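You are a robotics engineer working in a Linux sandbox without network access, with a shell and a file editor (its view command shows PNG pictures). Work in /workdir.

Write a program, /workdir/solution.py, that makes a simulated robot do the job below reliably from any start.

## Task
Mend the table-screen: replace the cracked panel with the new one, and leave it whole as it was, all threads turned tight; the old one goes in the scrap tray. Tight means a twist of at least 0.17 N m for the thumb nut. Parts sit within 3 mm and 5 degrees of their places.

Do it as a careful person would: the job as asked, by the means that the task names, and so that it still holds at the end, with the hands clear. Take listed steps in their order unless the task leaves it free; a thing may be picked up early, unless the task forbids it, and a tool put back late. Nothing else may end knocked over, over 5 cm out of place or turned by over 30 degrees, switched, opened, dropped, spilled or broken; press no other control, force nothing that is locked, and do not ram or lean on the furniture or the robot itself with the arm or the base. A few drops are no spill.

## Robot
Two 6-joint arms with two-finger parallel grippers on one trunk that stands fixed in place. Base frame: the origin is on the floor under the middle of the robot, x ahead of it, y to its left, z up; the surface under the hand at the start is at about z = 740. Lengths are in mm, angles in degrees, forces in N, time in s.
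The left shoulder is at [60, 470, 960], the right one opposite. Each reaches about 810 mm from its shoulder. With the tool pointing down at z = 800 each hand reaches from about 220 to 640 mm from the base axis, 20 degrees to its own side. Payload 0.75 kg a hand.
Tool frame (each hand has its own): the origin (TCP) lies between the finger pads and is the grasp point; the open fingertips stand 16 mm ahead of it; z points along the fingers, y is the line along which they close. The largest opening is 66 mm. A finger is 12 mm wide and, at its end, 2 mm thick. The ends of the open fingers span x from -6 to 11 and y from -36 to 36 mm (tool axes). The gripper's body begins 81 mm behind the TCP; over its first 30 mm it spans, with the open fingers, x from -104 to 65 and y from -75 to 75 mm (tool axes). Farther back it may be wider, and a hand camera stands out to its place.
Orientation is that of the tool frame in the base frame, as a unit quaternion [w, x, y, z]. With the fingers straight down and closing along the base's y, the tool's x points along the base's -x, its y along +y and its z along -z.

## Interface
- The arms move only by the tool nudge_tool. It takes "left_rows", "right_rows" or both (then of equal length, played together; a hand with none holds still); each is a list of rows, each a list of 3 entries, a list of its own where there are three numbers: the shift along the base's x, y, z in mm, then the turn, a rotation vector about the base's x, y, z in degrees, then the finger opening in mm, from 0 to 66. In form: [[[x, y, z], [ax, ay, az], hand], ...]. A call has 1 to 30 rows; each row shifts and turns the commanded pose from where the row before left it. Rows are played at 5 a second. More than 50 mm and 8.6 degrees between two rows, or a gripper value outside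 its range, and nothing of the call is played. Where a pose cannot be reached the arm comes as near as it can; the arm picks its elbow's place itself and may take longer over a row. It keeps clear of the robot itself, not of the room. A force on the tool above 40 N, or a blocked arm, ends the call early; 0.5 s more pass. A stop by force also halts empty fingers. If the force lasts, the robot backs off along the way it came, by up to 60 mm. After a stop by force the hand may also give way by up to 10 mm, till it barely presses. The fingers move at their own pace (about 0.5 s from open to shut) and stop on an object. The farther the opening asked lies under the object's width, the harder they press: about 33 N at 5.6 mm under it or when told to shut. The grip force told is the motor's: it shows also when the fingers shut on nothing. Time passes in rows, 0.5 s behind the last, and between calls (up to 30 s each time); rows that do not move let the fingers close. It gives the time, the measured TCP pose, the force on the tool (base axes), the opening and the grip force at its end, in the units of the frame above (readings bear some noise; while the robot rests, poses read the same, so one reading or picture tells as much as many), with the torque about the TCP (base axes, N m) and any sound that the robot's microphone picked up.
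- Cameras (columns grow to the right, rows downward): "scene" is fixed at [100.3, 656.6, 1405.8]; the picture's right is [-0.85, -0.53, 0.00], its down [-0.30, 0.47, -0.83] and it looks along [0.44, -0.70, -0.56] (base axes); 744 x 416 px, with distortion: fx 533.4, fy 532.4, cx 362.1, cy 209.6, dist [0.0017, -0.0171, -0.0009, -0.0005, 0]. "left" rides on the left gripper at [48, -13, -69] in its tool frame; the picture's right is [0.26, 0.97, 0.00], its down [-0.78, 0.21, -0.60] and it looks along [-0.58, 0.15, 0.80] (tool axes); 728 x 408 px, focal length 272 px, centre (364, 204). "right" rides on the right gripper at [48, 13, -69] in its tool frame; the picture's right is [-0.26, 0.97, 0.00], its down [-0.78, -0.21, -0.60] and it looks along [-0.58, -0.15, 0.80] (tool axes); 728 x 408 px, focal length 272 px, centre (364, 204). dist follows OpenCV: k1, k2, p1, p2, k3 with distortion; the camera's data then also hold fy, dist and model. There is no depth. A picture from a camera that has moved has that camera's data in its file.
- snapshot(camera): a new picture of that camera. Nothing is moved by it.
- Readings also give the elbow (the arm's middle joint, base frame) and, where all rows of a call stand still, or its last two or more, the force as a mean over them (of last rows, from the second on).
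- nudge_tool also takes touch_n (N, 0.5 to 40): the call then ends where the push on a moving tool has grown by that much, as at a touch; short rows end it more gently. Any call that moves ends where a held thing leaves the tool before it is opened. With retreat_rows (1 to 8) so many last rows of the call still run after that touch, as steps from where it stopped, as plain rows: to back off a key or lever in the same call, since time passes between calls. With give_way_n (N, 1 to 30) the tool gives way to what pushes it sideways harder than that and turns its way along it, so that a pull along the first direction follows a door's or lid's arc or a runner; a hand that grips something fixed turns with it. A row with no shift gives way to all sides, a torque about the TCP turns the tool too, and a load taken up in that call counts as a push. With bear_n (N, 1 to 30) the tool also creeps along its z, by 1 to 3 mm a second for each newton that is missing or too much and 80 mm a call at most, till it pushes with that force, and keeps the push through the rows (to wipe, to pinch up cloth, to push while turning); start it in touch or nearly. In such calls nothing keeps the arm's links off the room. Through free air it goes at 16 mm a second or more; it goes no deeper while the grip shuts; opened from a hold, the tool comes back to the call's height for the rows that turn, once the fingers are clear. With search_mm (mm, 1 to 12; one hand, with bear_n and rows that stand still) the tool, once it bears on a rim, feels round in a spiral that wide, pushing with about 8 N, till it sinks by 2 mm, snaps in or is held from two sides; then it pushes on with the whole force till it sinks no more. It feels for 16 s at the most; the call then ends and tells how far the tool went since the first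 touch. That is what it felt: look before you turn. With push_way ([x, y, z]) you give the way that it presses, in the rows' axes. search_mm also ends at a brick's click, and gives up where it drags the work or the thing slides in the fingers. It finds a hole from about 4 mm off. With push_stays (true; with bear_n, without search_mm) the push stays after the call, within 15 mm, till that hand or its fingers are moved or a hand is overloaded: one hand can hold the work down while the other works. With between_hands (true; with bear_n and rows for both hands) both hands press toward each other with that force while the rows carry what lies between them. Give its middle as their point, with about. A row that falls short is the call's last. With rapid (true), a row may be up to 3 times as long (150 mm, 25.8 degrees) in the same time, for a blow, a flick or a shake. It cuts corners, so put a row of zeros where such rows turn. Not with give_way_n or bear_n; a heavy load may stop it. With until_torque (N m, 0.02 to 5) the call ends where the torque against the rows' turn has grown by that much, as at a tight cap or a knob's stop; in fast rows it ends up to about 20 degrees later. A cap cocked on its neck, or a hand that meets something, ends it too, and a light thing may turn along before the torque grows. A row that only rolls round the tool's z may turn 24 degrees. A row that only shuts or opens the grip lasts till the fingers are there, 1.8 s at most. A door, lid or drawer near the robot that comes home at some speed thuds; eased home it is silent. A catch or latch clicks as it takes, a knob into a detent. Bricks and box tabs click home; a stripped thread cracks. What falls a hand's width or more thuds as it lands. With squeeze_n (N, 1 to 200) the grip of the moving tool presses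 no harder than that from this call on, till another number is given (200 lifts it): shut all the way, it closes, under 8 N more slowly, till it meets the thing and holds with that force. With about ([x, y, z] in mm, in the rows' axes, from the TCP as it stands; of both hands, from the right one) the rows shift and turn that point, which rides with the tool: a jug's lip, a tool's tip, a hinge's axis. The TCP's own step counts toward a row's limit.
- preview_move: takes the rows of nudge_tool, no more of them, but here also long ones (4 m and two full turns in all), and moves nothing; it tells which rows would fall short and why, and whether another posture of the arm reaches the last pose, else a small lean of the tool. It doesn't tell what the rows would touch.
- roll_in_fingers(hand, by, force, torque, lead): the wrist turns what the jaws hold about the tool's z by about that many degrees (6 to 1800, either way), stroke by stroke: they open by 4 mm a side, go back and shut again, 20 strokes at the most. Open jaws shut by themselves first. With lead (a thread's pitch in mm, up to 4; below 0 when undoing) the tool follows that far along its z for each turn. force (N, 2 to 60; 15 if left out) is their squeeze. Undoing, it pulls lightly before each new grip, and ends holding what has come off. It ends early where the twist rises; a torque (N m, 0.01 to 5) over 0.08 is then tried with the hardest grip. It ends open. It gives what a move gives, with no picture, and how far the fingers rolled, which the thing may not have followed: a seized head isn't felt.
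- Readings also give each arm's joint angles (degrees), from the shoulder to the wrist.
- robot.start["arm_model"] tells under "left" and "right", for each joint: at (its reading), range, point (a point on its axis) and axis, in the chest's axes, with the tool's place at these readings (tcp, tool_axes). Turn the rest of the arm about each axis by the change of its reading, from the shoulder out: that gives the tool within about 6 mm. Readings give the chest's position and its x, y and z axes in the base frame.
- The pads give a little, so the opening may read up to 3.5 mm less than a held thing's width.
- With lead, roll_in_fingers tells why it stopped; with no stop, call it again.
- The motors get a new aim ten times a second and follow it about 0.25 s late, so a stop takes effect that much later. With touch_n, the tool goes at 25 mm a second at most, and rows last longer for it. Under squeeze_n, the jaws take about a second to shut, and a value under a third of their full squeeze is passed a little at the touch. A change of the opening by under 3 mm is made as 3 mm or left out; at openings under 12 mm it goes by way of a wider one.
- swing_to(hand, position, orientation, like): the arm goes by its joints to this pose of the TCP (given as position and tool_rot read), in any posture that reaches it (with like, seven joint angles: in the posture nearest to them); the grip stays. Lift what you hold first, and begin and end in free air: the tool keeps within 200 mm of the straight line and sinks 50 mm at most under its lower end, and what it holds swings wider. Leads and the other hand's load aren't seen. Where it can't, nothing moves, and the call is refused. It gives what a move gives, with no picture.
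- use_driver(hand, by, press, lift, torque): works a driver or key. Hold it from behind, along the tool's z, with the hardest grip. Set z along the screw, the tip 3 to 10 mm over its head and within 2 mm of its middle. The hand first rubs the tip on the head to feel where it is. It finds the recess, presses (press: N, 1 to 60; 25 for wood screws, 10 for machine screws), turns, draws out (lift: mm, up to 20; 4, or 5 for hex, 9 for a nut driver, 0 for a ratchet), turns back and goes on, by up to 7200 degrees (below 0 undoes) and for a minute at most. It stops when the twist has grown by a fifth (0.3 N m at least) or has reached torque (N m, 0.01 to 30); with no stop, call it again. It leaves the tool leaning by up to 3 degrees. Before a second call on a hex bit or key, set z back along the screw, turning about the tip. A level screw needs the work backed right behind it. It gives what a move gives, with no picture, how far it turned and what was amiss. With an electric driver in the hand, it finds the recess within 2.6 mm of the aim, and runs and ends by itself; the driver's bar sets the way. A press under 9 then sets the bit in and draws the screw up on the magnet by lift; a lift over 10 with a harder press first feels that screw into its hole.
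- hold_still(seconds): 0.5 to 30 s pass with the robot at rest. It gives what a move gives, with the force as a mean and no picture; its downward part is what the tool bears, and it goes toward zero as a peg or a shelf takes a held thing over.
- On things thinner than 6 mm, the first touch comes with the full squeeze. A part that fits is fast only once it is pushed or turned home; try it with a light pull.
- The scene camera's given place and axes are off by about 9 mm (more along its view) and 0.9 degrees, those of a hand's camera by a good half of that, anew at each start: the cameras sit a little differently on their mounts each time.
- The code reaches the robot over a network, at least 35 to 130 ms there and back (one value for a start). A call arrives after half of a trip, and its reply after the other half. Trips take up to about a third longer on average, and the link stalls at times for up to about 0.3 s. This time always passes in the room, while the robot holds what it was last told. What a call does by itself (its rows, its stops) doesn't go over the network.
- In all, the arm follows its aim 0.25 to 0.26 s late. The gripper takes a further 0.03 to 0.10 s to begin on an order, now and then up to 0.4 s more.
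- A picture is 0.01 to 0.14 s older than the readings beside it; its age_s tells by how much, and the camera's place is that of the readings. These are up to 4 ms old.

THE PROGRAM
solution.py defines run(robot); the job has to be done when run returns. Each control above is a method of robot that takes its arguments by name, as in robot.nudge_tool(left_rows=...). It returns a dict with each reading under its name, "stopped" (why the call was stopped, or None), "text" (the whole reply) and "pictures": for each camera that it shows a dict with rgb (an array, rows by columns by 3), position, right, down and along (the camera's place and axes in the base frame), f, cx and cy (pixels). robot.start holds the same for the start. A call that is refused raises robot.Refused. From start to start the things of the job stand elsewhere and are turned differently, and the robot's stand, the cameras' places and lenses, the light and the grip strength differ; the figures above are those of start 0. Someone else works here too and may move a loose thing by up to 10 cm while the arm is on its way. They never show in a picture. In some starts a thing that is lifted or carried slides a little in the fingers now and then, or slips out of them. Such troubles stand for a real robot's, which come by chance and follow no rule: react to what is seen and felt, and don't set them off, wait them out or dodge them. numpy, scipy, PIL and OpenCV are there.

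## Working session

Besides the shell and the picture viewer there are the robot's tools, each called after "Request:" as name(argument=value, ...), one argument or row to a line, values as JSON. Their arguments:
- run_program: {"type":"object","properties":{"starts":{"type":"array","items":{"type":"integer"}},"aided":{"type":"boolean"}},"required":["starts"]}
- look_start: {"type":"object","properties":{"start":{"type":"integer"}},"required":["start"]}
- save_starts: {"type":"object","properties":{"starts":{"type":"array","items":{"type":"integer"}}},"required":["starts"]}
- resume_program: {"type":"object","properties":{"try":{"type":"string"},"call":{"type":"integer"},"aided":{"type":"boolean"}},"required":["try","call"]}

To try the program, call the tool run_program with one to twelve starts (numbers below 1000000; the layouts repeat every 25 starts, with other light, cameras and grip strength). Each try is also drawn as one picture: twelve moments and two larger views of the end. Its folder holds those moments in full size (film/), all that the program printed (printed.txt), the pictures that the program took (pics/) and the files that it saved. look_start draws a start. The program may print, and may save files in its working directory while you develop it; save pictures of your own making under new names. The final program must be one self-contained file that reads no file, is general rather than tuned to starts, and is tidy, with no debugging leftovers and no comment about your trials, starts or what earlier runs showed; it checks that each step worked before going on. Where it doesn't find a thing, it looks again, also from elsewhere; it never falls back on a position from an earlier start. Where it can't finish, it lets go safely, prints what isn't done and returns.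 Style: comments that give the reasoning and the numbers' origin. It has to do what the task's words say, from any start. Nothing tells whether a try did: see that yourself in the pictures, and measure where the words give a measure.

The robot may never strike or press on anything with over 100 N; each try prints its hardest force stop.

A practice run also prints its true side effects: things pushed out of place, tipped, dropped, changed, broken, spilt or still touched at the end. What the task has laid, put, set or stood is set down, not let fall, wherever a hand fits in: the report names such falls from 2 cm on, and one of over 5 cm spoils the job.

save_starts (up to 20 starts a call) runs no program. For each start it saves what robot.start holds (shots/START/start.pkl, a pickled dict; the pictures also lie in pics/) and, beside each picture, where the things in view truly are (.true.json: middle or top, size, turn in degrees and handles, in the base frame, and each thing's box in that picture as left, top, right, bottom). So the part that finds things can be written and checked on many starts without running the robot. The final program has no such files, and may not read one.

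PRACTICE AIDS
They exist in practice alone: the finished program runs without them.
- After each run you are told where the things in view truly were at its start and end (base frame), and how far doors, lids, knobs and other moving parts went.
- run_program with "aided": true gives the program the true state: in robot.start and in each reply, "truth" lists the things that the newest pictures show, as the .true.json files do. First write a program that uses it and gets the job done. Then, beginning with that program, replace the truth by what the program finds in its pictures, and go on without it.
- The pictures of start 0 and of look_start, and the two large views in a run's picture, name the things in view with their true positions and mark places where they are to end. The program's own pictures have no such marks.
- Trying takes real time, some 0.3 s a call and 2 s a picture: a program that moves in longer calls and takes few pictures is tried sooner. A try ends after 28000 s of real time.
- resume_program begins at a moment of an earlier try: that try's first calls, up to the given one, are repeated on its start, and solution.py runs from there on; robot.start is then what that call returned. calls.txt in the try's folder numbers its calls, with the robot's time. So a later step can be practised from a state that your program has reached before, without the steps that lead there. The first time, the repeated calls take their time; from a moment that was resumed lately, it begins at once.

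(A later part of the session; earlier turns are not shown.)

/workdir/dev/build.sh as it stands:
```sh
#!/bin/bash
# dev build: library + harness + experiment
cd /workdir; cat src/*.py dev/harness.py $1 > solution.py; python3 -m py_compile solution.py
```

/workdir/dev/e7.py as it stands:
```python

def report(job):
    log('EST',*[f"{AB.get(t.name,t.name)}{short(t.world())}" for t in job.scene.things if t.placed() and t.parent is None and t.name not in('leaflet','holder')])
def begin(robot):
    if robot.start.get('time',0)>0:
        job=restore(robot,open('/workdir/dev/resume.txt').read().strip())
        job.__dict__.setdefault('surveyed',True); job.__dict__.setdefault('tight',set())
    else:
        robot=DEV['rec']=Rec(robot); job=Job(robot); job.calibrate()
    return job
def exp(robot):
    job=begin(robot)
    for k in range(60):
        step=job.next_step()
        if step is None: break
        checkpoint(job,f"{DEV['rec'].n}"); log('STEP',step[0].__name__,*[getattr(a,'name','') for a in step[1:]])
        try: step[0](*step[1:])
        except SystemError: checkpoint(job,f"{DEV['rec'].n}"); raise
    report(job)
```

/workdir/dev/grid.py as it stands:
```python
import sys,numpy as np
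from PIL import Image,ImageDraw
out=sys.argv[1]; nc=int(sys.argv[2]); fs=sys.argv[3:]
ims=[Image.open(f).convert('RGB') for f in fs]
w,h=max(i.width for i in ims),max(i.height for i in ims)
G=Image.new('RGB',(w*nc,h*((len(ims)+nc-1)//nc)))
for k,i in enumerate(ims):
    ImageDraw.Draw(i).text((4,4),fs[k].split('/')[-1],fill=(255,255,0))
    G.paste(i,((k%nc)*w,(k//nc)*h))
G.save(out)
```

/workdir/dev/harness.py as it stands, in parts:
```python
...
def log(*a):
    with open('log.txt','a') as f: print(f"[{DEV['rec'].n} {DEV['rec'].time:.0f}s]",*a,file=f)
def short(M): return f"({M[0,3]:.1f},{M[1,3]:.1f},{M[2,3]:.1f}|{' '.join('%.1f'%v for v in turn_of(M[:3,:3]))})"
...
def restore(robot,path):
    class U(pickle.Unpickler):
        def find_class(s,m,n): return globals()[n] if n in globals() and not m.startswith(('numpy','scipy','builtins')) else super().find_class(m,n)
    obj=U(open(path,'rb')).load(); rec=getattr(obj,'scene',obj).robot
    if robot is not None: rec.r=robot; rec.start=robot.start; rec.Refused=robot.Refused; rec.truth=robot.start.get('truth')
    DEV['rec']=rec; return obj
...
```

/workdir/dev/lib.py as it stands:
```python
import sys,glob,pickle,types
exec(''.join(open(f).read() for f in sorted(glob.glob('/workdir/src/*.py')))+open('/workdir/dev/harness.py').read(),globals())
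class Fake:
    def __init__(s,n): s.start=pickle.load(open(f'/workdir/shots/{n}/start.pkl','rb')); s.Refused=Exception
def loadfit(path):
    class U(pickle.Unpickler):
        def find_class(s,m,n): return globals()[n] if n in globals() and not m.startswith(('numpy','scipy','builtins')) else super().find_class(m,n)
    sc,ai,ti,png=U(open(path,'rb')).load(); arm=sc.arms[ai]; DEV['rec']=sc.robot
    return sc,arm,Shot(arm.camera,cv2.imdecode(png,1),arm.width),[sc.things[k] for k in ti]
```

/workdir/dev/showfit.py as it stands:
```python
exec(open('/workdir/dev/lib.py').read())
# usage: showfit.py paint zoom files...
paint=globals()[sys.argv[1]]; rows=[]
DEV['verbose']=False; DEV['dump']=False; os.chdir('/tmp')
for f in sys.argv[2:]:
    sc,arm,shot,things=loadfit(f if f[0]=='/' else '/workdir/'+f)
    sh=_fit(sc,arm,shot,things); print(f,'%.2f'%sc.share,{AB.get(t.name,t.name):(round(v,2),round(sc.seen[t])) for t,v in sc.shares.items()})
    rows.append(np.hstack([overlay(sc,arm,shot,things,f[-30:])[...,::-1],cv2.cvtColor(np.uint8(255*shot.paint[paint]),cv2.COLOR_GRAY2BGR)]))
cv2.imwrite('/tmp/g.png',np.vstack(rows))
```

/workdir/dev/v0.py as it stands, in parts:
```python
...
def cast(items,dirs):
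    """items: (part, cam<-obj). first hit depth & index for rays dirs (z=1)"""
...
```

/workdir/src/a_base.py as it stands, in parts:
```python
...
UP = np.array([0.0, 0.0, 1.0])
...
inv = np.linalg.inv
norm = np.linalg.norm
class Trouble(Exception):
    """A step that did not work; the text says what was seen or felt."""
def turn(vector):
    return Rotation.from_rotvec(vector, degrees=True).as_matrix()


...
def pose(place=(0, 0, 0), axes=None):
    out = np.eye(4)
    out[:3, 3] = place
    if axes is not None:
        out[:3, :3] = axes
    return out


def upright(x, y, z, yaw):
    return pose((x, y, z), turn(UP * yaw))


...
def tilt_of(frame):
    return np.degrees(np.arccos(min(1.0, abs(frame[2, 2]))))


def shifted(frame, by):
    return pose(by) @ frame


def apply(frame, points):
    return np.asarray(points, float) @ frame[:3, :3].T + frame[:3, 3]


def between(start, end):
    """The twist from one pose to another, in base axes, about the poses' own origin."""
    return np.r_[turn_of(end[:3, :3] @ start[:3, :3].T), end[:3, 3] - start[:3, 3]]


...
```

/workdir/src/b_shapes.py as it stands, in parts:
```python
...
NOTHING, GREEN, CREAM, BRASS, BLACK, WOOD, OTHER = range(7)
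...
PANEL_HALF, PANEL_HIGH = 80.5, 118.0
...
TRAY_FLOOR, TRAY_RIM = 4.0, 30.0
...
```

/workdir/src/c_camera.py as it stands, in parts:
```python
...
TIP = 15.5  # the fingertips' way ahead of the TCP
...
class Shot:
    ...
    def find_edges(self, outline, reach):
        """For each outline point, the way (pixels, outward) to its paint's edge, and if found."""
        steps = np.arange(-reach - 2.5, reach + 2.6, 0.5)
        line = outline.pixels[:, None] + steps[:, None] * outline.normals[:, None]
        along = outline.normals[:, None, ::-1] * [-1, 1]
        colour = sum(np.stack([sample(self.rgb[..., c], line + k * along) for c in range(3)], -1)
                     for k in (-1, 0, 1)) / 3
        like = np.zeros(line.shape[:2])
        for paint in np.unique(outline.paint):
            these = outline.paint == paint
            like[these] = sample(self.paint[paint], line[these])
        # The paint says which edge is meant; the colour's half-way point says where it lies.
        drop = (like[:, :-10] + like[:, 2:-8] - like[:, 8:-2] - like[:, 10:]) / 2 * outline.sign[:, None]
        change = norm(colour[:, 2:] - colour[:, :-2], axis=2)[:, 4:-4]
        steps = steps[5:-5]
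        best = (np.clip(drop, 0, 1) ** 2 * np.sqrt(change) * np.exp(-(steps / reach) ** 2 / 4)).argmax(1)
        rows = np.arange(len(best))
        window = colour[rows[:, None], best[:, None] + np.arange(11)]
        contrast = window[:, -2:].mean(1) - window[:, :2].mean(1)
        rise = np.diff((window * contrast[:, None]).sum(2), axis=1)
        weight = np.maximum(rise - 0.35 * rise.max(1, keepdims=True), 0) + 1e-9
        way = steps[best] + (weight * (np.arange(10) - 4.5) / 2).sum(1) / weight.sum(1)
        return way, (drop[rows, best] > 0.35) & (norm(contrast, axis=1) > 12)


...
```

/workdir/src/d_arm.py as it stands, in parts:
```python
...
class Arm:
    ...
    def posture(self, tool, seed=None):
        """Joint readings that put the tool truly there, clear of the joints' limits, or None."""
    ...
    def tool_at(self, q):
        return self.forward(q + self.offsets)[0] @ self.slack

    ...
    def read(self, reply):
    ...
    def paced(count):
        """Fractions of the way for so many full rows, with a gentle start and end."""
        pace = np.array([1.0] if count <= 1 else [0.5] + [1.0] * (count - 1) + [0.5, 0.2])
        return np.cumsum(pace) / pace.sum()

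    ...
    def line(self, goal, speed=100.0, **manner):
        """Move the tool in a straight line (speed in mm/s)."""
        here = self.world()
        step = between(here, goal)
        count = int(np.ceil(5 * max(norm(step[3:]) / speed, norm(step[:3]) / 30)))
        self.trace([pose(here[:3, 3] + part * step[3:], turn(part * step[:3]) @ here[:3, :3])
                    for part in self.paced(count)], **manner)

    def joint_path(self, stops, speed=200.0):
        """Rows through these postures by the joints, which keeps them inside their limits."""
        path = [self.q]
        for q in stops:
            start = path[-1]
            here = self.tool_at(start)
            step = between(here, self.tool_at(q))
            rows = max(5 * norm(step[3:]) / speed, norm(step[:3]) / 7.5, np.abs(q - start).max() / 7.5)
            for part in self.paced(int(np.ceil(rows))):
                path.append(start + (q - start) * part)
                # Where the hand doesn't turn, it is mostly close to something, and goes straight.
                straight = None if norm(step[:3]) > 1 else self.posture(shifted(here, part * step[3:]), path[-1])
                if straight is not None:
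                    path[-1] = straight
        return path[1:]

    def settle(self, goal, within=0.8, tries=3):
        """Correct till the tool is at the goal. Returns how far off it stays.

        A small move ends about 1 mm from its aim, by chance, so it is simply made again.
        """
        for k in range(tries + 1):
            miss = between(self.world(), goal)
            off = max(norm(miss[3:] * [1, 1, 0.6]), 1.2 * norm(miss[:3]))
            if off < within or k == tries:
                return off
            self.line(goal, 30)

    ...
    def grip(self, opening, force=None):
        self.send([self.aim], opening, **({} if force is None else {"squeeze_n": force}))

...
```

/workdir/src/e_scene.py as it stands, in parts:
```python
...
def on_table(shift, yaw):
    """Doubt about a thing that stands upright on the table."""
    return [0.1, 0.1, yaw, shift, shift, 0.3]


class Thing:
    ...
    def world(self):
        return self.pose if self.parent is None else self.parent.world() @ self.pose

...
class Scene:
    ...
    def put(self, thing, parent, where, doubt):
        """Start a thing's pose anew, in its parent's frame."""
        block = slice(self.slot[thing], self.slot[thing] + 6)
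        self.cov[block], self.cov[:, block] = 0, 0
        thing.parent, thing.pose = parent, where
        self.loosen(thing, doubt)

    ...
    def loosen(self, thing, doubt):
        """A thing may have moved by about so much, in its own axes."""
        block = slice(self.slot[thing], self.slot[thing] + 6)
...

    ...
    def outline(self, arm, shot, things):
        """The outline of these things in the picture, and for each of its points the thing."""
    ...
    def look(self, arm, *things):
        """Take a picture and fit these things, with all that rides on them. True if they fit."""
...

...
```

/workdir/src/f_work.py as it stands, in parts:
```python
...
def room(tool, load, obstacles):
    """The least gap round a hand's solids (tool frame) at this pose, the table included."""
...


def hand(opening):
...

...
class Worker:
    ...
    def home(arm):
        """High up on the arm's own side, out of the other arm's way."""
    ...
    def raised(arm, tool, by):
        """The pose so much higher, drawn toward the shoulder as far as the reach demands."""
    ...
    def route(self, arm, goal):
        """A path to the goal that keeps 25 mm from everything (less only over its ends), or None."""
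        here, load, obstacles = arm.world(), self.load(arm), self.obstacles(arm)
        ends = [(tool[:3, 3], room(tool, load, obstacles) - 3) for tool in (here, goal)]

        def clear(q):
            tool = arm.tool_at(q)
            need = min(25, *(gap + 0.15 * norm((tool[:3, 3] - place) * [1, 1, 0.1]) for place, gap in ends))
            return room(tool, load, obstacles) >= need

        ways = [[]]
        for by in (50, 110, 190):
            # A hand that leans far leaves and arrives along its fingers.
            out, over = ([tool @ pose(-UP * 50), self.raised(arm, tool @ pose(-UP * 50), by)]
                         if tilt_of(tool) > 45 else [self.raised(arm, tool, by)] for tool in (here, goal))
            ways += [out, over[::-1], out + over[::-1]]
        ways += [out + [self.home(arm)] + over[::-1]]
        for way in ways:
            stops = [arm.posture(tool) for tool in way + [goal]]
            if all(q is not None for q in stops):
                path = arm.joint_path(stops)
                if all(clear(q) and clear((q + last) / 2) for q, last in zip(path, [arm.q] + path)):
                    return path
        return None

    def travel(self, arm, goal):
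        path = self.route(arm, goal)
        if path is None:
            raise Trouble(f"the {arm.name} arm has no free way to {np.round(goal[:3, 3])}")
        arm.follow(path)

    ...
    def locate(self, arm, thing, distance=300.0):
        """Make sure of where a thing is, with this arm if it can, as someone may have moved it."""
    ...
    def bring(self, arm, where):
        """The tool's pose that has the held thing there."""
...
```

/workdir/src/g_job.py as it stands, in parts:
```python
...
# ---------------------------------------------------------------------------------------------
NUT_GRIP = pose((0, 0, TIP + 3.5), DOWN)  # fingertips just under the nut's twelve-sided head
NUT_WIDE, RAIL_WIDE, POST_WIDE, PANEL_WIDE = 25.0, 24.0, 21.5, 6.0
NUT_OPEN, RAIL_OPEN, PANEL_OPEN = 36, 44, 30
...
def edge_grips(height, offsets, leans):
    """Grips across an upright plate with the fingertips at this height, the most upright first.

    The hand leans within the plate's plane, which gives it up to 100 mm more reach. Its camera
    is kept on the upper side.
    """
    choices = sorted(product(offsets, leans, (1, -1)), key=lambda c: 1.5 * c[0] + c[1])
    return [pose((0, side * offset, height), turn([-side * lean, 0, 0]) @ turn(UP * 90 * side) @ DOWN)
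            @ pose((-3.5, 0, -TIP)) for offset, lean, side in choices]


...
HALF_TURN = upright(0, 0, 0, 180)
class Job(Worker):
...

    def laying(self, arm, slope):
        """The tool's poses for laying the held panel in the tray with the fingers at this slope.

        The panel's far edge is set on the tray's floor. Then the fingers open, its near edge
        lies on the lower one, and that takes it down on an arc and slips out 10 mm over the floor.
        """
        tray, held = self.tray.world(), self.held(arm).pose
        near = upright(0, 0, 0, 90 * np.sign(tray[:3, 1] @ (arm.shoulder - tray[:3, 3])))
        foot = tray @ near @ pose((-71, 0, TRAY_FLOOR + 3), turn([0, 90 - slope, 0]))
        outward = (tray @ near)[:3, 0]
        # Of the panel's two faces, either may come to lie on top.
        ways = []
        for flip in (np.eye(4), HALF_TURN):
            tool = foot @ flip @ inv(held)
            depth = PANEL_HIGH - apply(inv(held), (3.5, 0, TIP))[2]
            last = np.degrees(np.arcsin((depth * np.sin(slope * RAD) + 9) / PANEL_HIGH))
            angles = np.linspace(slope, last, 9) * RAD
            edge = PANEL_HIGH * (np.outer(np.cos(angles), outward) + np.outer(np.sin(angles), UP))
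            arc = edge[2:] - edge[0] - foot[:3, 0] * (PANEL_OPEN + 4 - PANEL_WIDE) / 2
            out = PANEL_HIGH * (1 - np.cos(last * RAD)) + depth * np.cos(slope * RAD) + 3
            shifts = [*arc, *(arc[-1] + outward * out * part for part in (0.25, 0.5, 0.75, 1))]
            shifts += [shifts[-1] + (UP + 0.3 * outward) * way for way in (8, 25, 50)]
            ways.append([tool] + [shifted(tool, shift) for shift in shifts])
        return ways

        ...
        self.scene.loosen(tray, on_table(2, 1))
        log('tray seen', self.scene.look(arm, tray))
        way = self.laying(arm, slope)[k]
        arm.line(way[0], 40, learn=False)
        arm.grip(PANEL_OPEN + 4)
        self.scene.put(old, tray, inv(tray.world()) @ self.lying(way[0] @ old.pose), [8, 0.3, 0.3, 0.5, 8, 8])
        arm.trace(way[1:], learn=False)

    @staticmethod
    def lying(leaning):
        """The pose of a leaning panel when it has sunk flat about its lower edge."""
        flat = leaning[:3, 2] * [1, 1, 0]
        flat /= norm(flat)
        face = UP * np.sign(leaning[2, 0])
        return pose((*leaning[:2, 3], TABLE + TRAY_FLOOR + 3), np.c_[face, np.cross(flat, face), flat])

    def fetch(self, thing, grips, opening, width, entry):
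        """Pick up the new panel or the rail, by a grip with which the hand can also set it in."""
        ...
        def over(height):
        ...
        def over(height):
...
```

```bash
cd /workdir; cat > dev/ll.sh <<'E'
#!/bin/bash
# ll.sh start [n]: tail of newest log, without routine lines
cd /workdir; d=$(ls -d runs/*_start$1 | tail -1); echo $d; grep -v "^  File\|^    \|CHECKP" $d/log.txt | cut -c1-170 | grep -v "stroke [1-5]\|fit . \(0.[89]\|1.0\)" | tail -${2:-40}
E
chmod +x dev/ll.sh; dev/ll.sh 0
```

```text
runs/023_start0
[100 212s] STEP park left
[100 212s] park at (320.0,110.0,740.0|0.0 0.0 180.0)
[104 234s] touch at (322.7,107.2,739.9|-0.9 0.7 179.9)
[108 238s] STEP unscrew right thumb nut
[122 267s] stroke 0 152.49 (431.2,34.4,739.7|-0.1 -0.0 -1.0)
[156 338s] stroke 6 158.29 (431.0,33.1,739.3|0.1 0.1 -0.7)
[161 347s] STEP park right
[161 347s] park at (320.0,-60.0,740.0|0.0 0.0 180.0)
[164 359s] touch at (321.5,-59.3,740.1|-0.3 -0.4 179.9)
[168 363s] STEP lift_rail
[181 393s] STEP park left
[181 393s] park at (270.0,30.0,740.0|0.0 0.0 0.0)
[184 404s] touch at (272.1,25.2,738.8|-1.1 -0.3 0.2)
[188 408s] STEP pull_old
[199 438s] STEP scrap_old right
[199 438s] Traceback (most recent call last):
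solmod.Trouble: the hand has no room over the scrap tray
```

```bash
cd /workdir; cat > /tmp/b.py <<'E'
exec(open('/workdir/dev/lib.py').read())
job=restore(None,'/workdir/runs/023_start0/ck_199.pkl')
arm=job.arms[1]; tray=job.tray
print(short(job.old.pose),short(inv(job.old.pose)),tilt_of(job.old.pose), short(tray.world()))
walls = [(prism, tray.world()) for prism in tray.shape[1:]]
body = [solid for solid in hand(PANEL_OPEN + 4) if solid[0].middle[2] < -30]
obstacles = job.obstacles(arm, tray) + walls
for slope in range(25,71,5):
  for k,way in enumerate(job.laying(arm,slope)):
    print(slope,k,short(way[0]),[round(room(t,body,obstacles)) for t in way],''.join('y' if arm.posture(t) is not None else 'n' for t in way), 'cam z %.2f'%way[0][2,0])
E
python3 /tmp/b.py; python3 dev/grid.py /tmp/g.png 2 runs/023_start0/film/11*.png $(ls runs/023_start0/L*.jpg | tail -1)
```

```text
(-30.3,-0.0,104.7|110.5 110.5 29.5) (0.0,-25.8,105.9|-110.5 -110.5 -29.5) 29.851772744171953 (395.9,-201.7,739.8|0.0 0.0 178.9)
25 0 (369.6,-226.2,791.6|-111.9 20.1 -30.5) [-18, -12, -16, -20, -19, -19, -23, -27, -27, -27, -27, -27, -19, -2, 19] yyyyyyyyyyyyyyy cam z 0.21
25 1 (421.2,-227.2,791.6|20.8 -129.9 -82.9) [-18, -12, -16, -20, -19, -19, -23, -27, -27, -27, -27, -27, -19, -2, 19] yyyyyyyyyyyyyyy cam z 0.21
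30 0 (369.7,-221.9,799.8|-116.8 19.1 -31.8) [-5, -2, -7, -12, -17, -20, -17, -22, -22, -22, -22, -22, -14, 3, 21] yyyyyyyyyyyyyyy cam z 0.25
30 1 (421.3,-222.9,799.8|19.2 -132.9 -76.9) [-5, -2, -7, -12, -17, -20, -17, -22, -22, -22, -22, -22, -14, 3, 21] yyyyyyyyyyyyyyy cam z 0.25
35 0 (369.8,-217.0,807.6|-121.6 18.0 -33.0) [5, 6, 2, -4, -10, -16, -20, -17, -17, -17, -17, -17, -9, 8, 24] yyyyyyyyyyyyyyy cam z 0.29
35 1 (421.4,-217.9,807.6|17.5 -135.7 -70.9) [5, 6, 2, -4, -10, -16, -20, -17, -17, -17, -17, -17, -9, 8, 24] yyyyyyyyyyyyyyy cam z 0.29
40 0 (369.9,-211.3,814.9|-126.4 16.9 -34.3) [13, 13, 8, 3, -3, -10, -17, -21, -17, -13, -11, -11, -3, 10, 25] yyyyyyyyyyyyyyy cam z 0.32
40 1 (421.5,-212.3,814.9|15.8 -138.2 -64.7) [13, 13, 8, 3, -3, -10, -17, -21, -17, -13, -12, -12, -4, 10, 25] yyyyyyyyyyyyyyy cam z 0.32
45 0 (370.0,-205.1,821.7|-131.3 15.8 -35.5) [21, 19, 14, 8, 2, -5, -12, -17, -16, -12, -9, -6, 1, 12, 29] yyyyyyyyyyyyyyy cam z 0.35
45 1 (421.7,-206.1,821.7|14.2 -140.5 -58.5) [21, 19, 14, 8, 2, -5, -12, -17, -16, -12, -9, -6, 1, 12, 29] yyyyyyyyyyyyyyy cam z 0.35
50 0 (370.1,-198.3,827.9|-136.1 14.5 -36.8) [31, 27, 19, 12, 6, 0, -9, -14, -13, -10, -7, -4, 2, 13, 30] yyyyyyyyyyyyyyy cam z 0.38
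50 1 (421.8,-199.3,827.9|12.5 -142.6 -52.2) [31, 27, 19, 12, 6, 0, -9, -14, -13, -10, -7, -4, 2, 13, 30] yyyyyyyyyyyyyyy cam z 0.38
55 0 (370.3,-191.0,833.6|-140.9 13.2 -38.0) [40, 36, 28, 20, 11, 3, -5, -11, -10, -8, -5, -3, 4, 16, 33] yyyyyyyyyyyyyyy cam z 0.41
55 1 (421.9,-191.9,833.6|10.8 -144.4 -45.8) [23, 36, 28, 20, 11, 3, -5, -11, -10, -8, -5, -3, 4, 16, 33] yyyyyyyyyyyyyyy cam z 0.41
60 0 (370.4,-183.2,838.5|-145.7 11.8 -39.2) [40, 40, 37, 27, 16, 6, -1, -9, -7, -5, -3, -1, 5, 18, 36] yyyyyyyyyyyyyyy cam z 0.43
60 1 (422.1,-184.2,838.5|9.0 -145.9 -39.4) [17, 21, 28, 27, 16, 6, -1, -9, -7, -5, -3, -1, 5, 18, 36] yyyyyyyyyyyyyyy cam z 0.43
65 0 (370.6,-175.0,842.8|-150.5 10.3 -40.4) [40, 40, 40, 30, 19, 10, 3, -5, -4, -2, -1, 0, 6, 20, 40] yyyyyyyyyyyyyyy cam z 0.45
65 1 (422.2,-176.0,842.8|7.3 -147.3 -33.0) [11, 14, 23, 29, 19, 10, 3, -5, -4, -2, -1, 0, 6, 20, 40] yyyyyyyyyyyyyyy cam z 0.45
70 0 (370.8,-166.5,846.3|-155.2 8.8 -41.6) [40, 40, 40, 40, 23, 15, 7, -2, -1, 0, 2, 2, 8, 22, 40] yyyyyyyyyyyyyyy cam z 0.47
70 1 (422.4,-167.4,846.3|5.6 -148.3 -26.5) [8, 8, 16, 25, 23, 14, 7, -2, -1, 0, 2, 2, 8, 22, 40] yyyyyyyyyyyyyyy cam z 0.47
```

View /tmp/g.png

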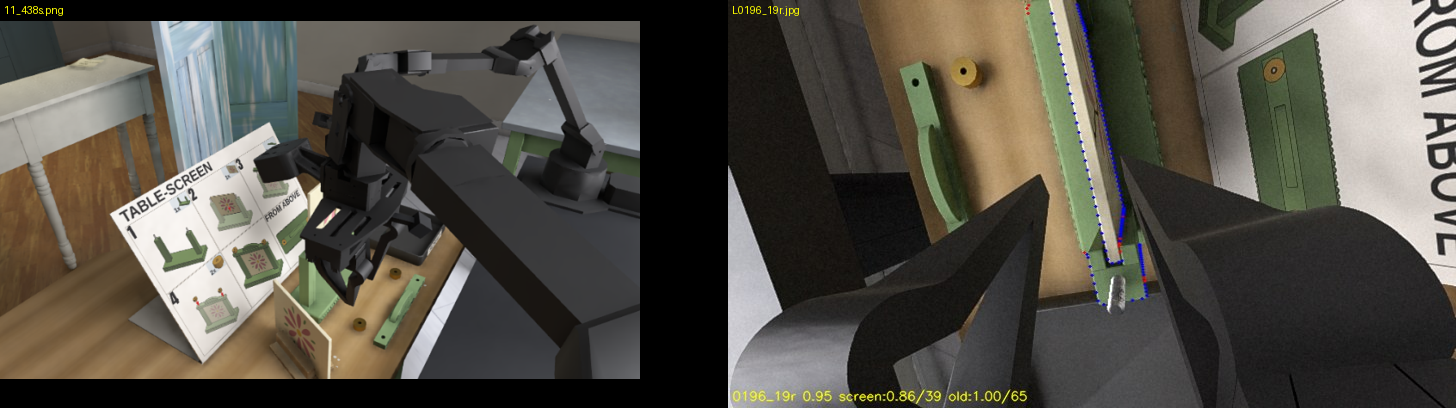

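```bash
cd /workdir; python3 - <<'E'
s=open('src/g_job.py').read()
def rep(a,b,new):
    global s
    i=s.index(a); j=s.index(b,i); s=s[:i]+new+s[j:]
rep('    def laying(self','    @staticmethod\n    def lying','''    def laying(self, arm, low, slope, flip):
        """The tool's poses for laying the held panel in the tray with the fingers at this slope.

        The panel's far edge is set on the tray's floor. Then the fingers open, its near edge
        lies on the lower one, and that takes it down and slips out so low over the floor.
        """
        tray = self.tray.world()
        side = tray @ upright(0, 0, 0, 90 * np.sign(tray[:3, 1] @ (arm.shoulder - tray[:3, 3])))
        foot, outward = side @ pose((-71, 0, TRAY_FLOOR + 3)), side[:3, 0]
        tool = self.bring(arm, foot @ pose(axes=turn([0, 90 - slope, 0])) @ flip)
        tips = apply(inv(foot) @ tool, [(3.5, RAIL_OPEN / 2, TIP), (3.5, -RAIL_OPEN / 2, TIP)])
        x, _, z = tips[tips[:, 2].argmin()]
        down = (np.sqrt((PANEL_HIGH - 8) ** 2 - low ** 2) - x) * outward + (low - z) * UP
        shifts = [0 * UP, down / 2, down] + [down + outward * out + UP * up for out, up in ((20, 0), (24, 20), (30, 60))]
        return [shifted(tool, shift) for shift in shifts]

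    def scrap_old(self, arm):
        tray, old = self.tray, self.old
        obstacles = self.obstacles(arm, tray) + [(prism, tray.world()) for prism in tray.shape[1:]]
        for manner in product(range(12, 50, 6), range(35, 66, 5), (np.eye(4), HALF_TURN)):
            way = self.laying(arm, *manner)
            if (all(room(tool, hand(RAIL_OPEN), obstacles) > 6 for tool in way)
                    and all(arm.posture(tool) is not None for tool in way + [shifted(way[0], UP * 50)])):
                break
        else:
            raise Trouble("the hand has no room over the scrap tray")
        log('laying', manner[:2], [round(room(tool, hand(44), obstacles)) for tool in way])
        self.travel(arm, shifted(way[0], UP * 50))
        self.scene.loosen(tray, on_table(2, 1))
        log('tray seen', self.scene.look(arm, tray))
        way = self.laying(arm, *manner)
        arm.line(way[0], 40, learn=False)
        log('foot', short(inv(tray.world()) @ old.world()))
        self.scene.put(old, tray, inv(tray.world()) @ self.lying(old.world()), [8, 0.3, 0.3, 0.5, 8, 8])
        arm.grip(RAIL_OPEN)
        for tool in (way[2], way[3], way[5]):
            arm.line(tool, 40, learn=False)
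        self.locate(arm, tray)
        log('lies', short(old.pose), self.scene.shares[old])

''')
open('src/g_job.py','w').write(s)
E
cat > /tmp/b.py <<'E'
exec(open('/workdir/dev/lib.py').read())
job=restore(None,'/workdir/runs/023_start0/ck_199.pkl')
arm=job.arms[1]; tray=job.tray
obstacles = job.obstacles(arm, tray) + [(prism, tray.world()) for prism in tray.shape[1:]]
for low in range(12,50,6):
  print(low,[(slope,[round(min(room(t,hand(44),obstacles) for t in job.laying(arm,low,slope,f))) for f in (np.eye(4),HALF_TURN)]) for slope in range(35,71,5)])
E
python3 /tmp/b.py; dev/build.sh dev/e7.py; echo /workdir/runs/023_start0/ck_199.pkl > dev/resume.txt; tail -2 runs/023_start0/calls.txt
```

```text
12 [(35, [-14, -14]), (40, [-12, -12]), (45, [-11, -11]), (50, [-10, -10]), (55, [-8, -8]), (60, [-7, -7]), (65, [-5, -5]), (70, [-3, -3])]
18 [(35, [-12, -11]), (40, [-10, -10]), (45, [-8, -8]), (50, [-6, -6]), (55, [-4, -4]), (60, [-3, -3]), (65, [-2, -2]), (70, [0, 0])]
24 [(35, [-9, -9]), (40, [-7, -7]), (45, [-4, -4]), (50, [-2, -2]), (55, [0, 0]), (60, [1, 1]), (65, [2, 2]), (70, [3, 3])]
30 [(35, [-7, -7]), (40, [-5, -5]), (45, [-2, -2]), (50, [0, 0]), (55, [4, 4]), (60, [5, 5]), (65, [6, 6]), (70, [6, 6])]
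36 [(35, [-4, -4]), (40, [-2, -2]), (45, [1, 1]), (50, [4, 4]), (55, [7, 7]), (60, [10, 10]), (65, [10, 10]), (70, [10, 8])]
42 [(35, [0, 0]), (40, [2, 2]), (45, [5, 5]), (50, [8, 8]), (55, [10, 10]), (60, [14, 14]), (65, [15, 11]), (70, [14, 8])]
48 [(35, [1, 1]), (40, [8, 8]), (45, [11, 11]), (50, [12, 12]), (55, [14, 14]), (60, [17, 17]), (65, [20, 11]), (70, [24, 8])]
198 433.1 s nudge_tool
199 438.1 s nudge_tool
```

```bash
cd /workdir; python3 - <<'E'
s=open('src/g_job.py').read()
def rep(a,b,new):
    global s
    i=s.index(a); j=s.index(b,i); s=s[:i]+new+s[j:]
rep('        shifts = [0 * UP, down / 2, down]','    def scrap_old','''        # On the way the hand gives up its lean within the panel's plane, so that it gets lower.
        lean = np.degrees(np.arctan(tool[2, 0] / tool[2, 2]))
        steps = [(0, 0, 0), (0.5, 0, 0), (1, 0, 0), (1, 20, 0), (1, 22, 20), (1, 26, 60)]
        return [shifted(tool, down * part + outward * out + UP * up) @ pose(FINGERTIP, turn([0, lean * part, 0]))
                @ pose(-FINGERTIP) for part, out, up in steps]

''')
s=s.replace("tips = apply(inv(foot) @ tool, [(3.5, RAIL_OPEN / 2, TIP), (3.5, -RAIL_OPEN / 2, TIP)])","tips = apply(inv(foot) @ tool, FINGERTIP + np.outer([1, -1], [0, RAIL_OPEN / 2, 0]))")
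s=s.replace("@ pose((-3.5, 0, -TIP)) for","@ pose(-FINGERTIP) for")
s=s.replace("NUT_GRIP = pose","FINGERTIP = np.array([3.5, 0, TIP])  # the middle of the shut fingers' ends\nNUT_GRIP = pose",1)
open('src/g_job.py','w').write(s)
E
python3 /tmp/b.py; dev/build.sh dev/e7.py
```

```text
12 [(35, [-7, -7]), (40, [-9, -9]), (45, [-10, -10]), (50, [-8, -8]), (55, [-6, -6]), (60, [-5, -5]), (65, [-4, -4]), (70, [-2, -2])]
18 [(35, [-9, -9]), (40, [-7, -7]), (45, [-5, -5]), (50, [-3, -3]), (55, [-2, -2]), (60, [-1, -1]), (65, [1, 1]), (70, [3, 3])]
24 [(35, [-5, -5]), (40, [-2, -2]), (45, [-1, -1]), (50, [0, 0]), (55, [2, 2]), (60, [4, 4]), (65, [5, 5]), (70, [7, 7])]
30 [(35, [-3, -3]), (40, [1, 1]), (45, [3, 3]), (50, [4, 4]), (55, [7, 7]), (60, [8, 8]), (65, [10, 10]), (70, [14, 8])]
36 [(35, [-1, -1]), (40, [5, 5]), (45, [8, 8]), (50, [9, 9]), (55, [10, 10]), (60, [13, 13]), (65, [18, 11]), (70, [18, 8])]
42 [(35, [1, 1]), (40, [8, 8]), (45, [14, 14]), (50, [15, 15]), (55, [20, 20]), (60, [20, 17]), (65, [21, 11]), (70, [21, 8])]
48 [(35, [1, 1]), (40, [10, 10]), (45, [18, 18]), (50, [21, 21]), (55, [25, 23]), (60, [24, 17]), (65, [24, 11]), (70, [24, 8])]
```

Request:
resume_program(
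  try="runs/023_start0",
  call=199,
  aided=true,
)

```text
start 0: the program ran to its end; ended at 438 s after 0 calls; force stops 0; side effects: screen cracked is still touched; picture: runs/024_start0/film.png
truly, at the start (base frame, mm): new panel middle [382.0, 222.0, 807.0], turned -23.0 degrees; crest rail middle [440.0, 45.0, 894.0], turned -90.0 degrees; thumb nut middle [440.0, 133.0, 899.0], turned -90.0 degrees; thumb nut middle [440.0, -43.0, 899.0], turned -90.0 degrees; cracked panel middle [440.0, 45.0, 819.0], turned -90.0 degrees; scrap tray top [397.0, -201.0, 744.0], turned -91.0 degrees; scrap tray middle [397.0, -201.0, 755.0], turned -91.0 degrees; table screen stand middle [440.0, 45.0, 822.0], turned -90.0 degrees; slotted holder middle [382.0, 222.0, 755.0], turned -23.0 degrees; table screen leaflet middle [614.0, 115.0, 873.0], turned -90.0 degrees
truly, at the end (base frame, mm): new panel middle [382.0, 222.0, 807.0], turned -23.0 degrees; crest rail middle [275.0, 24.0, 754.0], turned -89.0 degrees; thumb nut middle [325.0, 107.0, 747.0], turned 132.0 degrees; thumb nut middle [324.0, -60.0, 747.0], turned 44.0 degrees; cracked panel middle [434.0, 32.0, 948.0], turned -90.0 degrees; table screen stand middle [434.0, 32.0, 822.0], turned -90.0 degrees; table screen leaflet middle [614.0, 115.0, 873.0], turned -90.0 degrees; scrap tray middle [397.0, -201.0, 755.0], turned -91.0 degrees; slotted holder middle [382.0, 222.0, 755.0], turned -23.0 degrees
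CRASH Trouble('the right arm has no free way to [ 370. -191.  884.]')
```

```bash
cd /workdir; dev/ll.sh 0 70
```

```text
runs/024_start0
[199 438s] STEP scrap_old right
[199 438s] laying (30, 55) [39, 21, 16, 7, 22, 40]
[199 438s] Traceback (most recent call last):
solmod.Trouble: the right arm has no free way to [ 370. -191.  884.]
```

```bash
cd /workdir; python3 - <<'E'
s=open('src/f_work.py').read()
def rep(a,b,new):
    global s
    i=s.index(a); j=s.index(b,i); s=s[:i]+new+s[j:]
rep('        ways = [[]]','    def travel(','''        def exits(tool):
            """Ways out of a tight spot: up, or first toward the robot, or first back along the fingers."""
            starts = [[], [shifted(tool, (-50, 0, 0))], [tool @ pose(-UP * 50)]]
            ways = [start + [self.raised(arm, (start or [tool])[0], by)] * (by > 0)
                    for start in starts for by in (0, 60, 170)]
            ways = [[arm.posture(stop) for stop in way] for way in ways]
            return [way for way in ways if all(q is not None for q in way)]

        def length(stops):
            return sum(15 + norm((b - a) * [1, 1, 1, 0.3, 0.3, 0.1]) for a, b in zip([arm.q] + stops, stops))

        end = arm.posture(goal)
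        if end is None:
            return None
        ways = [out + middle + over[::-1] + [end] for out in exits(here) for over in exits(goal)
                for middle in ([], [arm.posture(self.home(arm))])]
        legs = {}
        for stops in sorted(ways, key=length):
            path = [arm.q]
            for start, stop in zip([arm.q] + stops, stops):
                key = (*start, *stop)
                if key not in legs:
                    leg = arm.joint_path(start, stop)
                    free = all(clear(q) and clear((q + last) / 2) for q, last in zip(leg, [start] + leg))
                    legs[key] = leg if free else None
                if legs[key] is None:
                    break
                path += legs[key]
            else:
                return path[1:]
        return None

''')
open('src/f_work.py','w').write(s)
s=open('src/d_arm.py').read()
rep('    def joint_path(','    def settle(','''    def joint_path(self, start, stop, speed=200.0):
        """Rows from one posture to another by the joints, which keeps them inside their limits."""
        here = self.tool_at(start)
        step = between(here, self.tool_at(stop))
        rows = max(5 * norm(step[3:]) / speed, norm(step[:3]) / 7.5, np.abs(stop - start).max() / 7.5)
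        path = []
        for part in self.paced(int(np.ceil(rows))):
            q = start + (stop - start) * part
            # Where the hand doesn't turn, it is mostly close to something, and goes straight.
            straight = None if norm(step[:3]) > 1 else self.posture(shifted(here, part * step[3:]), q)
            path.append(q if straight is None else straight)
        return path

''')
open('src/d_arm.py','w').write(s)
s=open('src/g_job.py').read()
s=s.replace("product(range(12, 50, 6), range(35, 66, 5)","product(range(18, 50, 6), range(35, 71, 5)")
open('src/g_job.py','w').write(s)
E
cat > /tmp/b.py <<'E'
exec(open('/workdir/dev/lib.py').read())
job=restore(None,'/workdir/runs/023_start0/ck_199.pkl')
arm=job.arms[1]; tray=job.tray
way=job.laying(arm,24,70,np.eye(4))
t=time.time(); p=job.route(arm,shifted(way[0],UP*50)); print(time.time()-t, p and [short(arm.tool_at(q)) for q in p[::3]])
E
python3 /tmp/b.py; dev/build.sh dev/e7.py
```

```text
2.8009471893310547 ['(430.3,3.6,997.0|-108.0 -114.3 -30.5)', '(424.8,-9.3,1011.1|-86.6 -138.9 -37.2)', '(418.7,-23.1,1024.6|-59.9 -160.4 -41.3)', '(412.1,-37.8,1037.5|26.7 168.9 40.3)', '(405.1,-53.3,1049.6|-7.3 164.2 34.7)', '(397.6,-69.5,1060.9|-38.7 154.1 26.9)', '(389.7,-86.3,1071.2|-67.1 139.5 17.5)', '(381.6,-103.6,1080.5|-92.1 121.0 6.9)', '(373.2,-121.4,1088.7|-113.5 99.0 -4.4)', '(364.7,-139.6,1095.7|-131.2 73.9 -16.1)', '(356.1,-158.0,1101.5|-144.7 46.2 -27.8)', '(347.6,-176.5,1106.2|-153.8 16.1 -39.1)', '(345.6,-180.8,1090.7|-155.2 8.8 -41.6)', '(345.6,-180.8,992.7|-155.2 8.8 -41.6)', '(345.6,-180.8,937.1|-155.2 8.8 -41.6)', '(368.5,-167.8,900.0|-155.2 8.8 -41.6)']
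```

Request:
resume_program(
  try="runs/023_start0",
  call=199,
  aided=true,
)

```text
start 0: the program ran to its end; ended at 735 s after 132 calls; force stops 0; side effects: none; picture: runs/025_start0/film.png
truly, at the start (base frame, mm): new panel middle [382.0, 222.0, 807.0], turned -23.0 degrees; crest rail middle [440.0, 45.0, 894.0], turned -90.0 degrees; thumb nut middle [440.0, 133.0, 899.0], turned -90.0 degrees; thumb nut middle [440.0, -43.0, 899.0], turned -90.0 degrees; cracked panel middle [440.0, 45.0, 819.0], turned -90.0 degrees; scrap tray top [397.0, -201.0, 744.0], turned -91.0 degrees; scrap tray middle [397.0, -201.0, 755.0], turned -91.0 degrees; table screen stand middle [440.0, 45.0, 822.0], turned -90.0 degrees; slotted holder middle [382.0, 222.0, 755.0], turned -23.0 degrees; table screen leaflet middle [614.0, 115.0, 873.0], turned -90.0 degrees
truly, at the end (base frame, mm): new panel middle [434.0, 33.0, 819.0], turned -91.0 degrees; crest rail middle [435.0, 34.0, 894.0], turned -91.0 degrees; thumb nut middle [435.0, 122.0, 900.0], turned -46.0 degrees; thumb nut middle [324.0, -60.0, 747.0], turned 44.0 degrees; cracked panel middle [396.0, -179.0, 747.0], turned -1.0 degrees; scrap tray top [397.0, -201.0, 744.0], turned -91.0 degrees; table screen stand middle [434.0, 34.0, 822.0], turned -91.0 degrees; table screen leaflet middle [614.0, 115.0, 873.0], turned -90.0 degrees; slotted holder middle [381.0, 221.0, 755.0], turned -23.0 degrees; scrap tray middle [397.0, -201.0, 755.0], turned -91.0 degrees
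CRASH SystemError('near the seat')
```

```bash
cd /workdir; dev/ll.sh 0 70
```

```text
runs/025_start0
[199 438s] STEP scrap_old right
[199 438s] laying (24, 70) [8, 28, 18, 7, 18, 40]
[202 448s] tray seen True
[203 451s] foot (0.6,-71.3,7.0|-15.6 -15.8 -89.1)
[209 466s] lies (0.6,-71.3,7.4|-69.0 -69.5 -68.9) 0.0
[209 466s] STEP fetch new panel    
[219 493s] STEP set_in left 
[223 509s]   fit r 0.61 new:0.38/67 screen:0.83/74 s1.4 new(-28.4,-0.3,102.7|-115.3 116.7 -20.3) screen(431.3,31.4,739.8|0.2 -0.0 -0.2)
[223 509s] miss [  0.29   2.05   0.19  -2.06   0.26 134.08]
[225 517s]   fit r 0.72 new:0.56/68 screen:0.93/52 s1.9 new(-28.3,-0.3,102.4|-115.9 116.9 -20.3) screen(431.9,31.1,739.8|0.2 -0.1 -0.5)
[225 517s] miss [ -0.09   2.37   0.15  -2.7    0.29 134.62]
[230 524s]   fit r 0.79 new:0.68/61 screen:0.95/46 s1.4 new(-28.3,-0.3,102.5|-115.8 116.8 -20.3) screen(431.8,31.2,739.8|0.2 -0.1 -0.5)
[230 524s] hover [  0.09   0.13   0.1    0.19  -0.35 120.94]
[234 529s] settled [ -0.31  -0.24   0.24   0.61  -0.76 126.21]
[235 532s] lowered [  0.07   0.01  -0.15   0.1   -0.17 111.8 ]
[236 532s] seen [ -0.14   0.1   -0.12   0.05  -0.05 111.95]
[238 538s] down [-0.47  0.11 -0.18 -0.22 -1.02 -0.41]
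[241 542s] free [ 0.04 -0.03 -0.04 -0.15  0.   -0.38]
[241 542s] STEP fetch rail    
[251 573s] STEP set_in left 
[254 583s] miss [ 0.01  0.44  0.68 -0.32  0.82 39.86]
[256 591s] miss [-0.21  0.51  0.47 -0.31  1.16 40.14]
[261 597s] hover [ 0.07 -0.17 -0.15 -0.55  0.1  29.06]
[261 597s] settled [ 0.07 -0.17 -0.15 -0.55  0.1  29.06]
[262 600s] lowered [ 0.02  0.17 -0.05 -1.09  0.13 18.12]
[263 600s] seen [-0.12  0.27 -0.09 -1.13  0.71 18.04]
[265 604s] down [-0.34 -0.24 -0.27  0.58 -0.18  0.65]
[268 608s] free [-0.06  0.05 -0.16  0.5  -0.29 -0.12]
[268 608s] STEP fetch_nut left thumb nut
[279 636s] STEP start_nut left
[286 650s] hover [  0.09   0.37 123.84  -0.37  -0.28  15.61]
[290 655s] settled [ -0.19   0.07 123.75   0.25   0.21  17.72]
[291 658s] lowered [ -0.24   0.31 123.8    0.69  -0.49   5.82]
[292 658s] seen [ -0.23   0.54 123.78   0.34  -0.3    6.05]
[293 663s] turned [ -0.85   1.14 148.61   0.99  -0.52   4.77] 0.007712794522219236
[294 664s] STEP screw_down left thumb nut
[298 670s] stroke 0 157.18 (432.2,30.6,739.3|0.2 0.1 -1.4)
[331 735s] Traceback (most recent call last):
SystemError: near the seat
```

```bash
cd /workdir; ls runs/025_start0/L*.jpg | tr '\n' ' ' | sed 's/runs.025_start0.//g'; python3 dev/showfit.py CREAM runs/025_start0/L0209*.pkl runs/025_start0/L0223*.pkl runs/025_start0/L0230*.pkl
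```

```text
L0202_01r.jpg L0209_02r.jpg L0212_03l.jpg L0216_04l.jpg L0223_05r.jpg L0225_06r.jpg L0230_07r.jpg L0236_08r.jpg L0238_09r.jpg L0241_10r.jpg L0244_11l.jpg L0247_12l.jpg L0254_13r.jpg L0256_14r.jpg L0261_15r.jpg L0263_16r.jpg L0265_17r.jpg L0268_18r.jpg L0271_19l.jpg L0274_20l.jpg L0276_21l.jpg L0281_22l.jpg L0283_23l.jpg L0286_24l.jpg L0292_25l.jpg L0297_26l.jpg L0303_27l.jpg L0310_28l.jpg L0317_29l.jpg L0323_30l.jpg L0330_31l.jpg runs/025_start0/L0209_02r.pkl 1.00 {'tray': (np.float64(1.0), 26), 'old': (np.float64(0.0), 0)}
runs/025_start0/L0223_05r.pkl 0.61 {'new': (np.float64(0.38), 67), 'screen': (np.float64(0.83), 74)}
runs/025_start0/L0230_07r.pkl 0.79 {'new': (np.float64(0.68), 61), 'screen': (np.float64(0.95), 46)}
```

View /tmp/g.png

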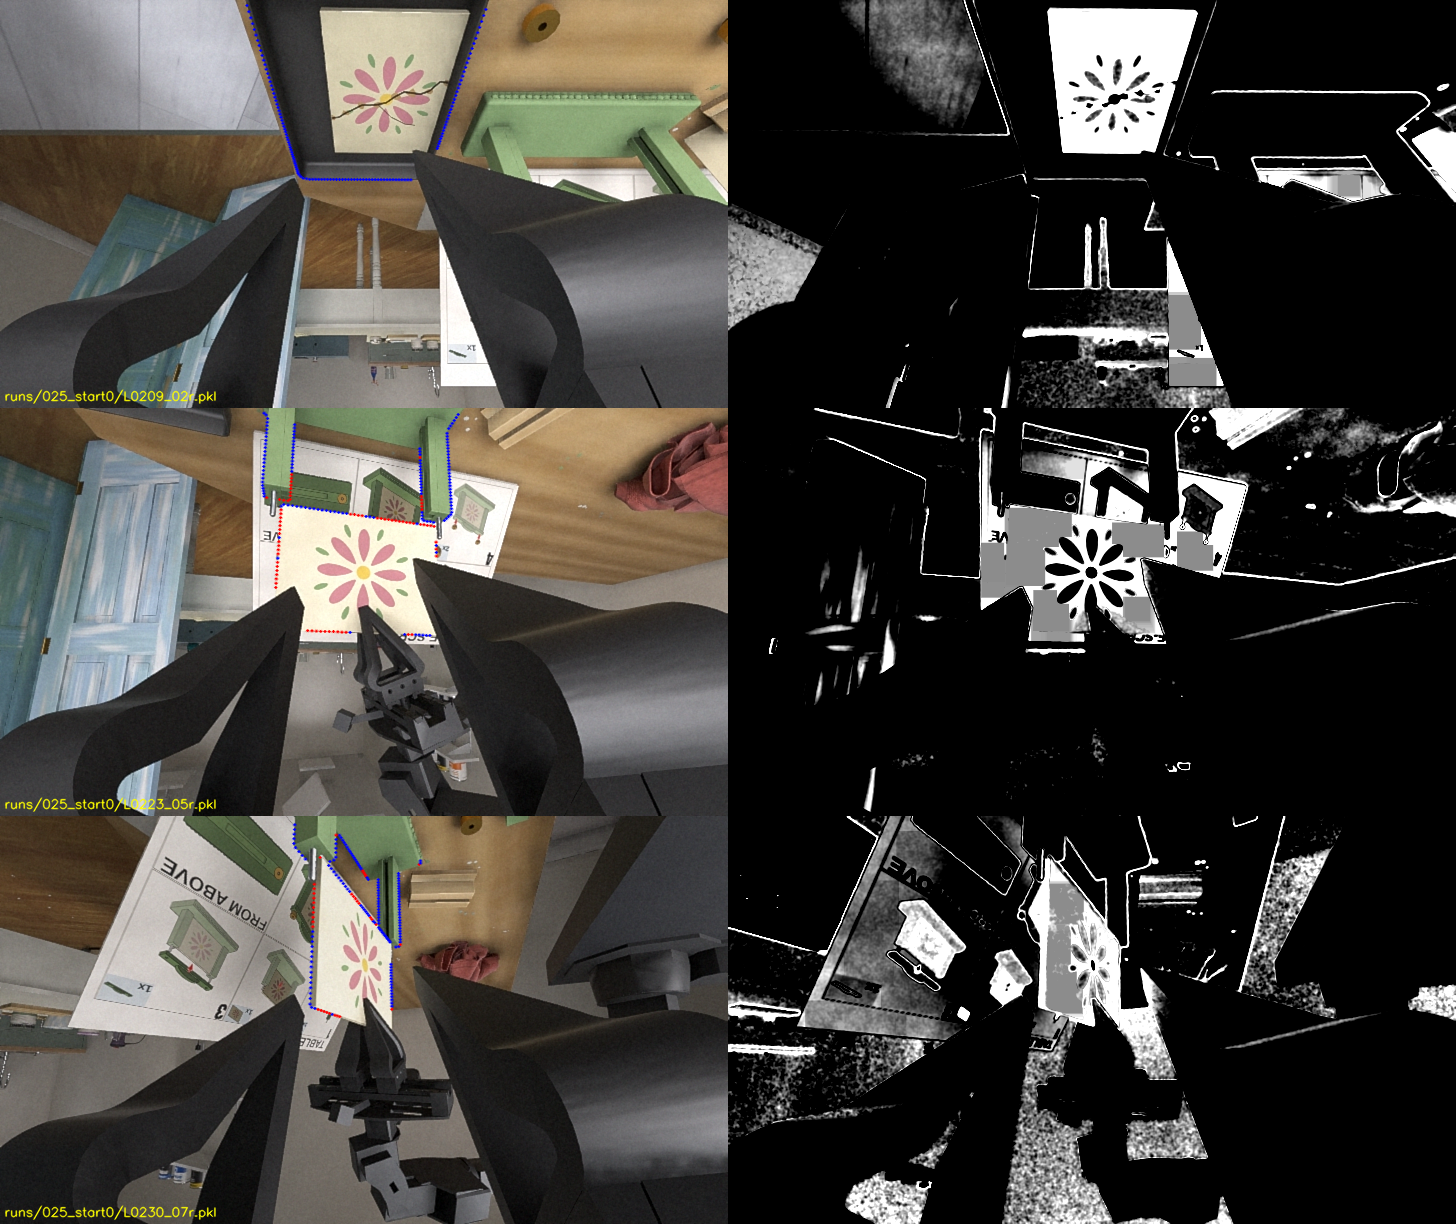

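```bash
cd /workdir; cat > /tmp/b.py <<'E'
exec(open('/workdir/dev/lib.py').read())
for f,pts in (('L0223_05r',[(300,130),(300,190),(420,135),(268,160),(268,200),(470,150),(340,80)]),('L0230_07r',[(330,100),(335,170),(312+5,120),(290,180),(200,110),(270,60)])):
    sc,arm,shot,things=loadfit(f'/workdir/runs/025_start0/{f}.pkl')
    soft=cv2.GaussianBlur(shot.rgb,(0,0),0.8)+6
    grey = soft[(cv2.erode(shot.mask, np.ones((25, 25), np.uint8)) > 0) & (soft.mean(2) < 95)]; cast=np.median(grey,0); print(cast,soft.max((0,1)))
    for x,y in pts:
        p=soft[y-1:y+2,x-1:x+2].mean((0,1)); print((x,y),p,'a %.3f b %.3f'%(np.log(p[1]/p[0]*cast[0]/cast[1]),np.log(p[1]/p[2]*cast[2]/cast[1])))
E
python3 /tmp/b.py
```

```text
[45.17 42.73 40.36] [261.   260.99 260.46]
(300, 130) [258.37 248.67 220.51] a 0.017 b 0.063
(300, 190) [171.88 167.63 151.56] a 0.030 b 0.044
(420, 135) [260.94 260.6  236.89] a 0.054 b 0.038
(268, 160) [249.59 242.34 238.66] a 0.026 b -0.042
(268, 200) [51.76 48.42 46.52] a -0.011 b -0.017
(470, 150) [260.26 257.11 252.52] a 0.043 b -0.039
(340, 80) [ 92.03 108.23  76.3 ] a 0.218 b 0.293
[36.03 34.82 34.38] [254.64 244.57 232.2 ]
(330, 100) [240.35 235.29 217.96] a 0.013 b 0.064
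(335, 170) [241.87 237.47 221.13] a 0.016 b 0.059
(317, 120) [170.96 162.66 140.79] a -0.016 b 0.132
(290, 180) [64.4  65.06 56.27] a 0.044 b 0.133
(200, 110) [145.82 140.25 126.55] a -0.005 b 0.090
(270, 60) [72.36 85.57 58.86] a 0.202 b 0.362
```

```bash
cd /workdir; python3 - <<'E'
def sub(f,a,b):
    s=open(f).read(); assert s.count(a)==1,(f,a,s.count(a)); open(f,'w').write(s.replace(a,b))
sub('src/c_camera.py','''        change = norm(colour[:, 2:] - colour[:, :-2], axis=2)[:, 4:-4]
''','''        # Paper behind a panel, or the shadow of a nut, passes for its paint: there any edge may do.
        pale = np.isin(outline.paint, (CREAM, BRASS))[:, None]
        drop = np.maximum(drop, 0.4 * pale * (np.minimum(like[:, :-10], like[:, 2:-8]) > 0.5))
        change = norm(colour[:, 2:] - colour[:, :-2], axis=2)[:, 4:-4]
''')
E
python3 dev/showfit.py CREAM runs/025_start0/L0223*.pkl runs/025_start0/L0225*.pkl runs/025_start0/L0230*.pkl runs/025_start0/L0236*.pkl runs/022_start0/L0108*.pkl; python3 dev/grid.py /tmp/g.png 2 runs/025_start0/L0216*.jpg runs/025_start0/L0238*.jpg runs/025_start0/L0254*.jpg runs/025_start0/L0261*.jpg runs/025_start0/L0286*.jpg runs/025_start0/L0292*.jpg
```

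```text
runs/025_start0/L0223_05r.pkl 0.90 {'new': (np.float64(0.98), 67), 'screen': (np.float64(0.83), 73)}
runs/025_start0/L0225_06r.pkl 0.95 {'new': (np.float64(0.97), 68), 'screen': (np.float64(0.93), 52)}
runs/025_start0/L0230_07r.pkl 0.89 {'new': (np.float64(0.85), 62), 'screen': (np.float64(0.96), 47)}
runs/025_start0/L0236_08r.pkl 0.93 {'new': (np.float64(0.89), 55), 'screen': (np.float64(0.96), 47)}
runs/022_start0/L0108_01l.pkl 0.86 {'nutL': (np.float64(0.86), 34)}
```

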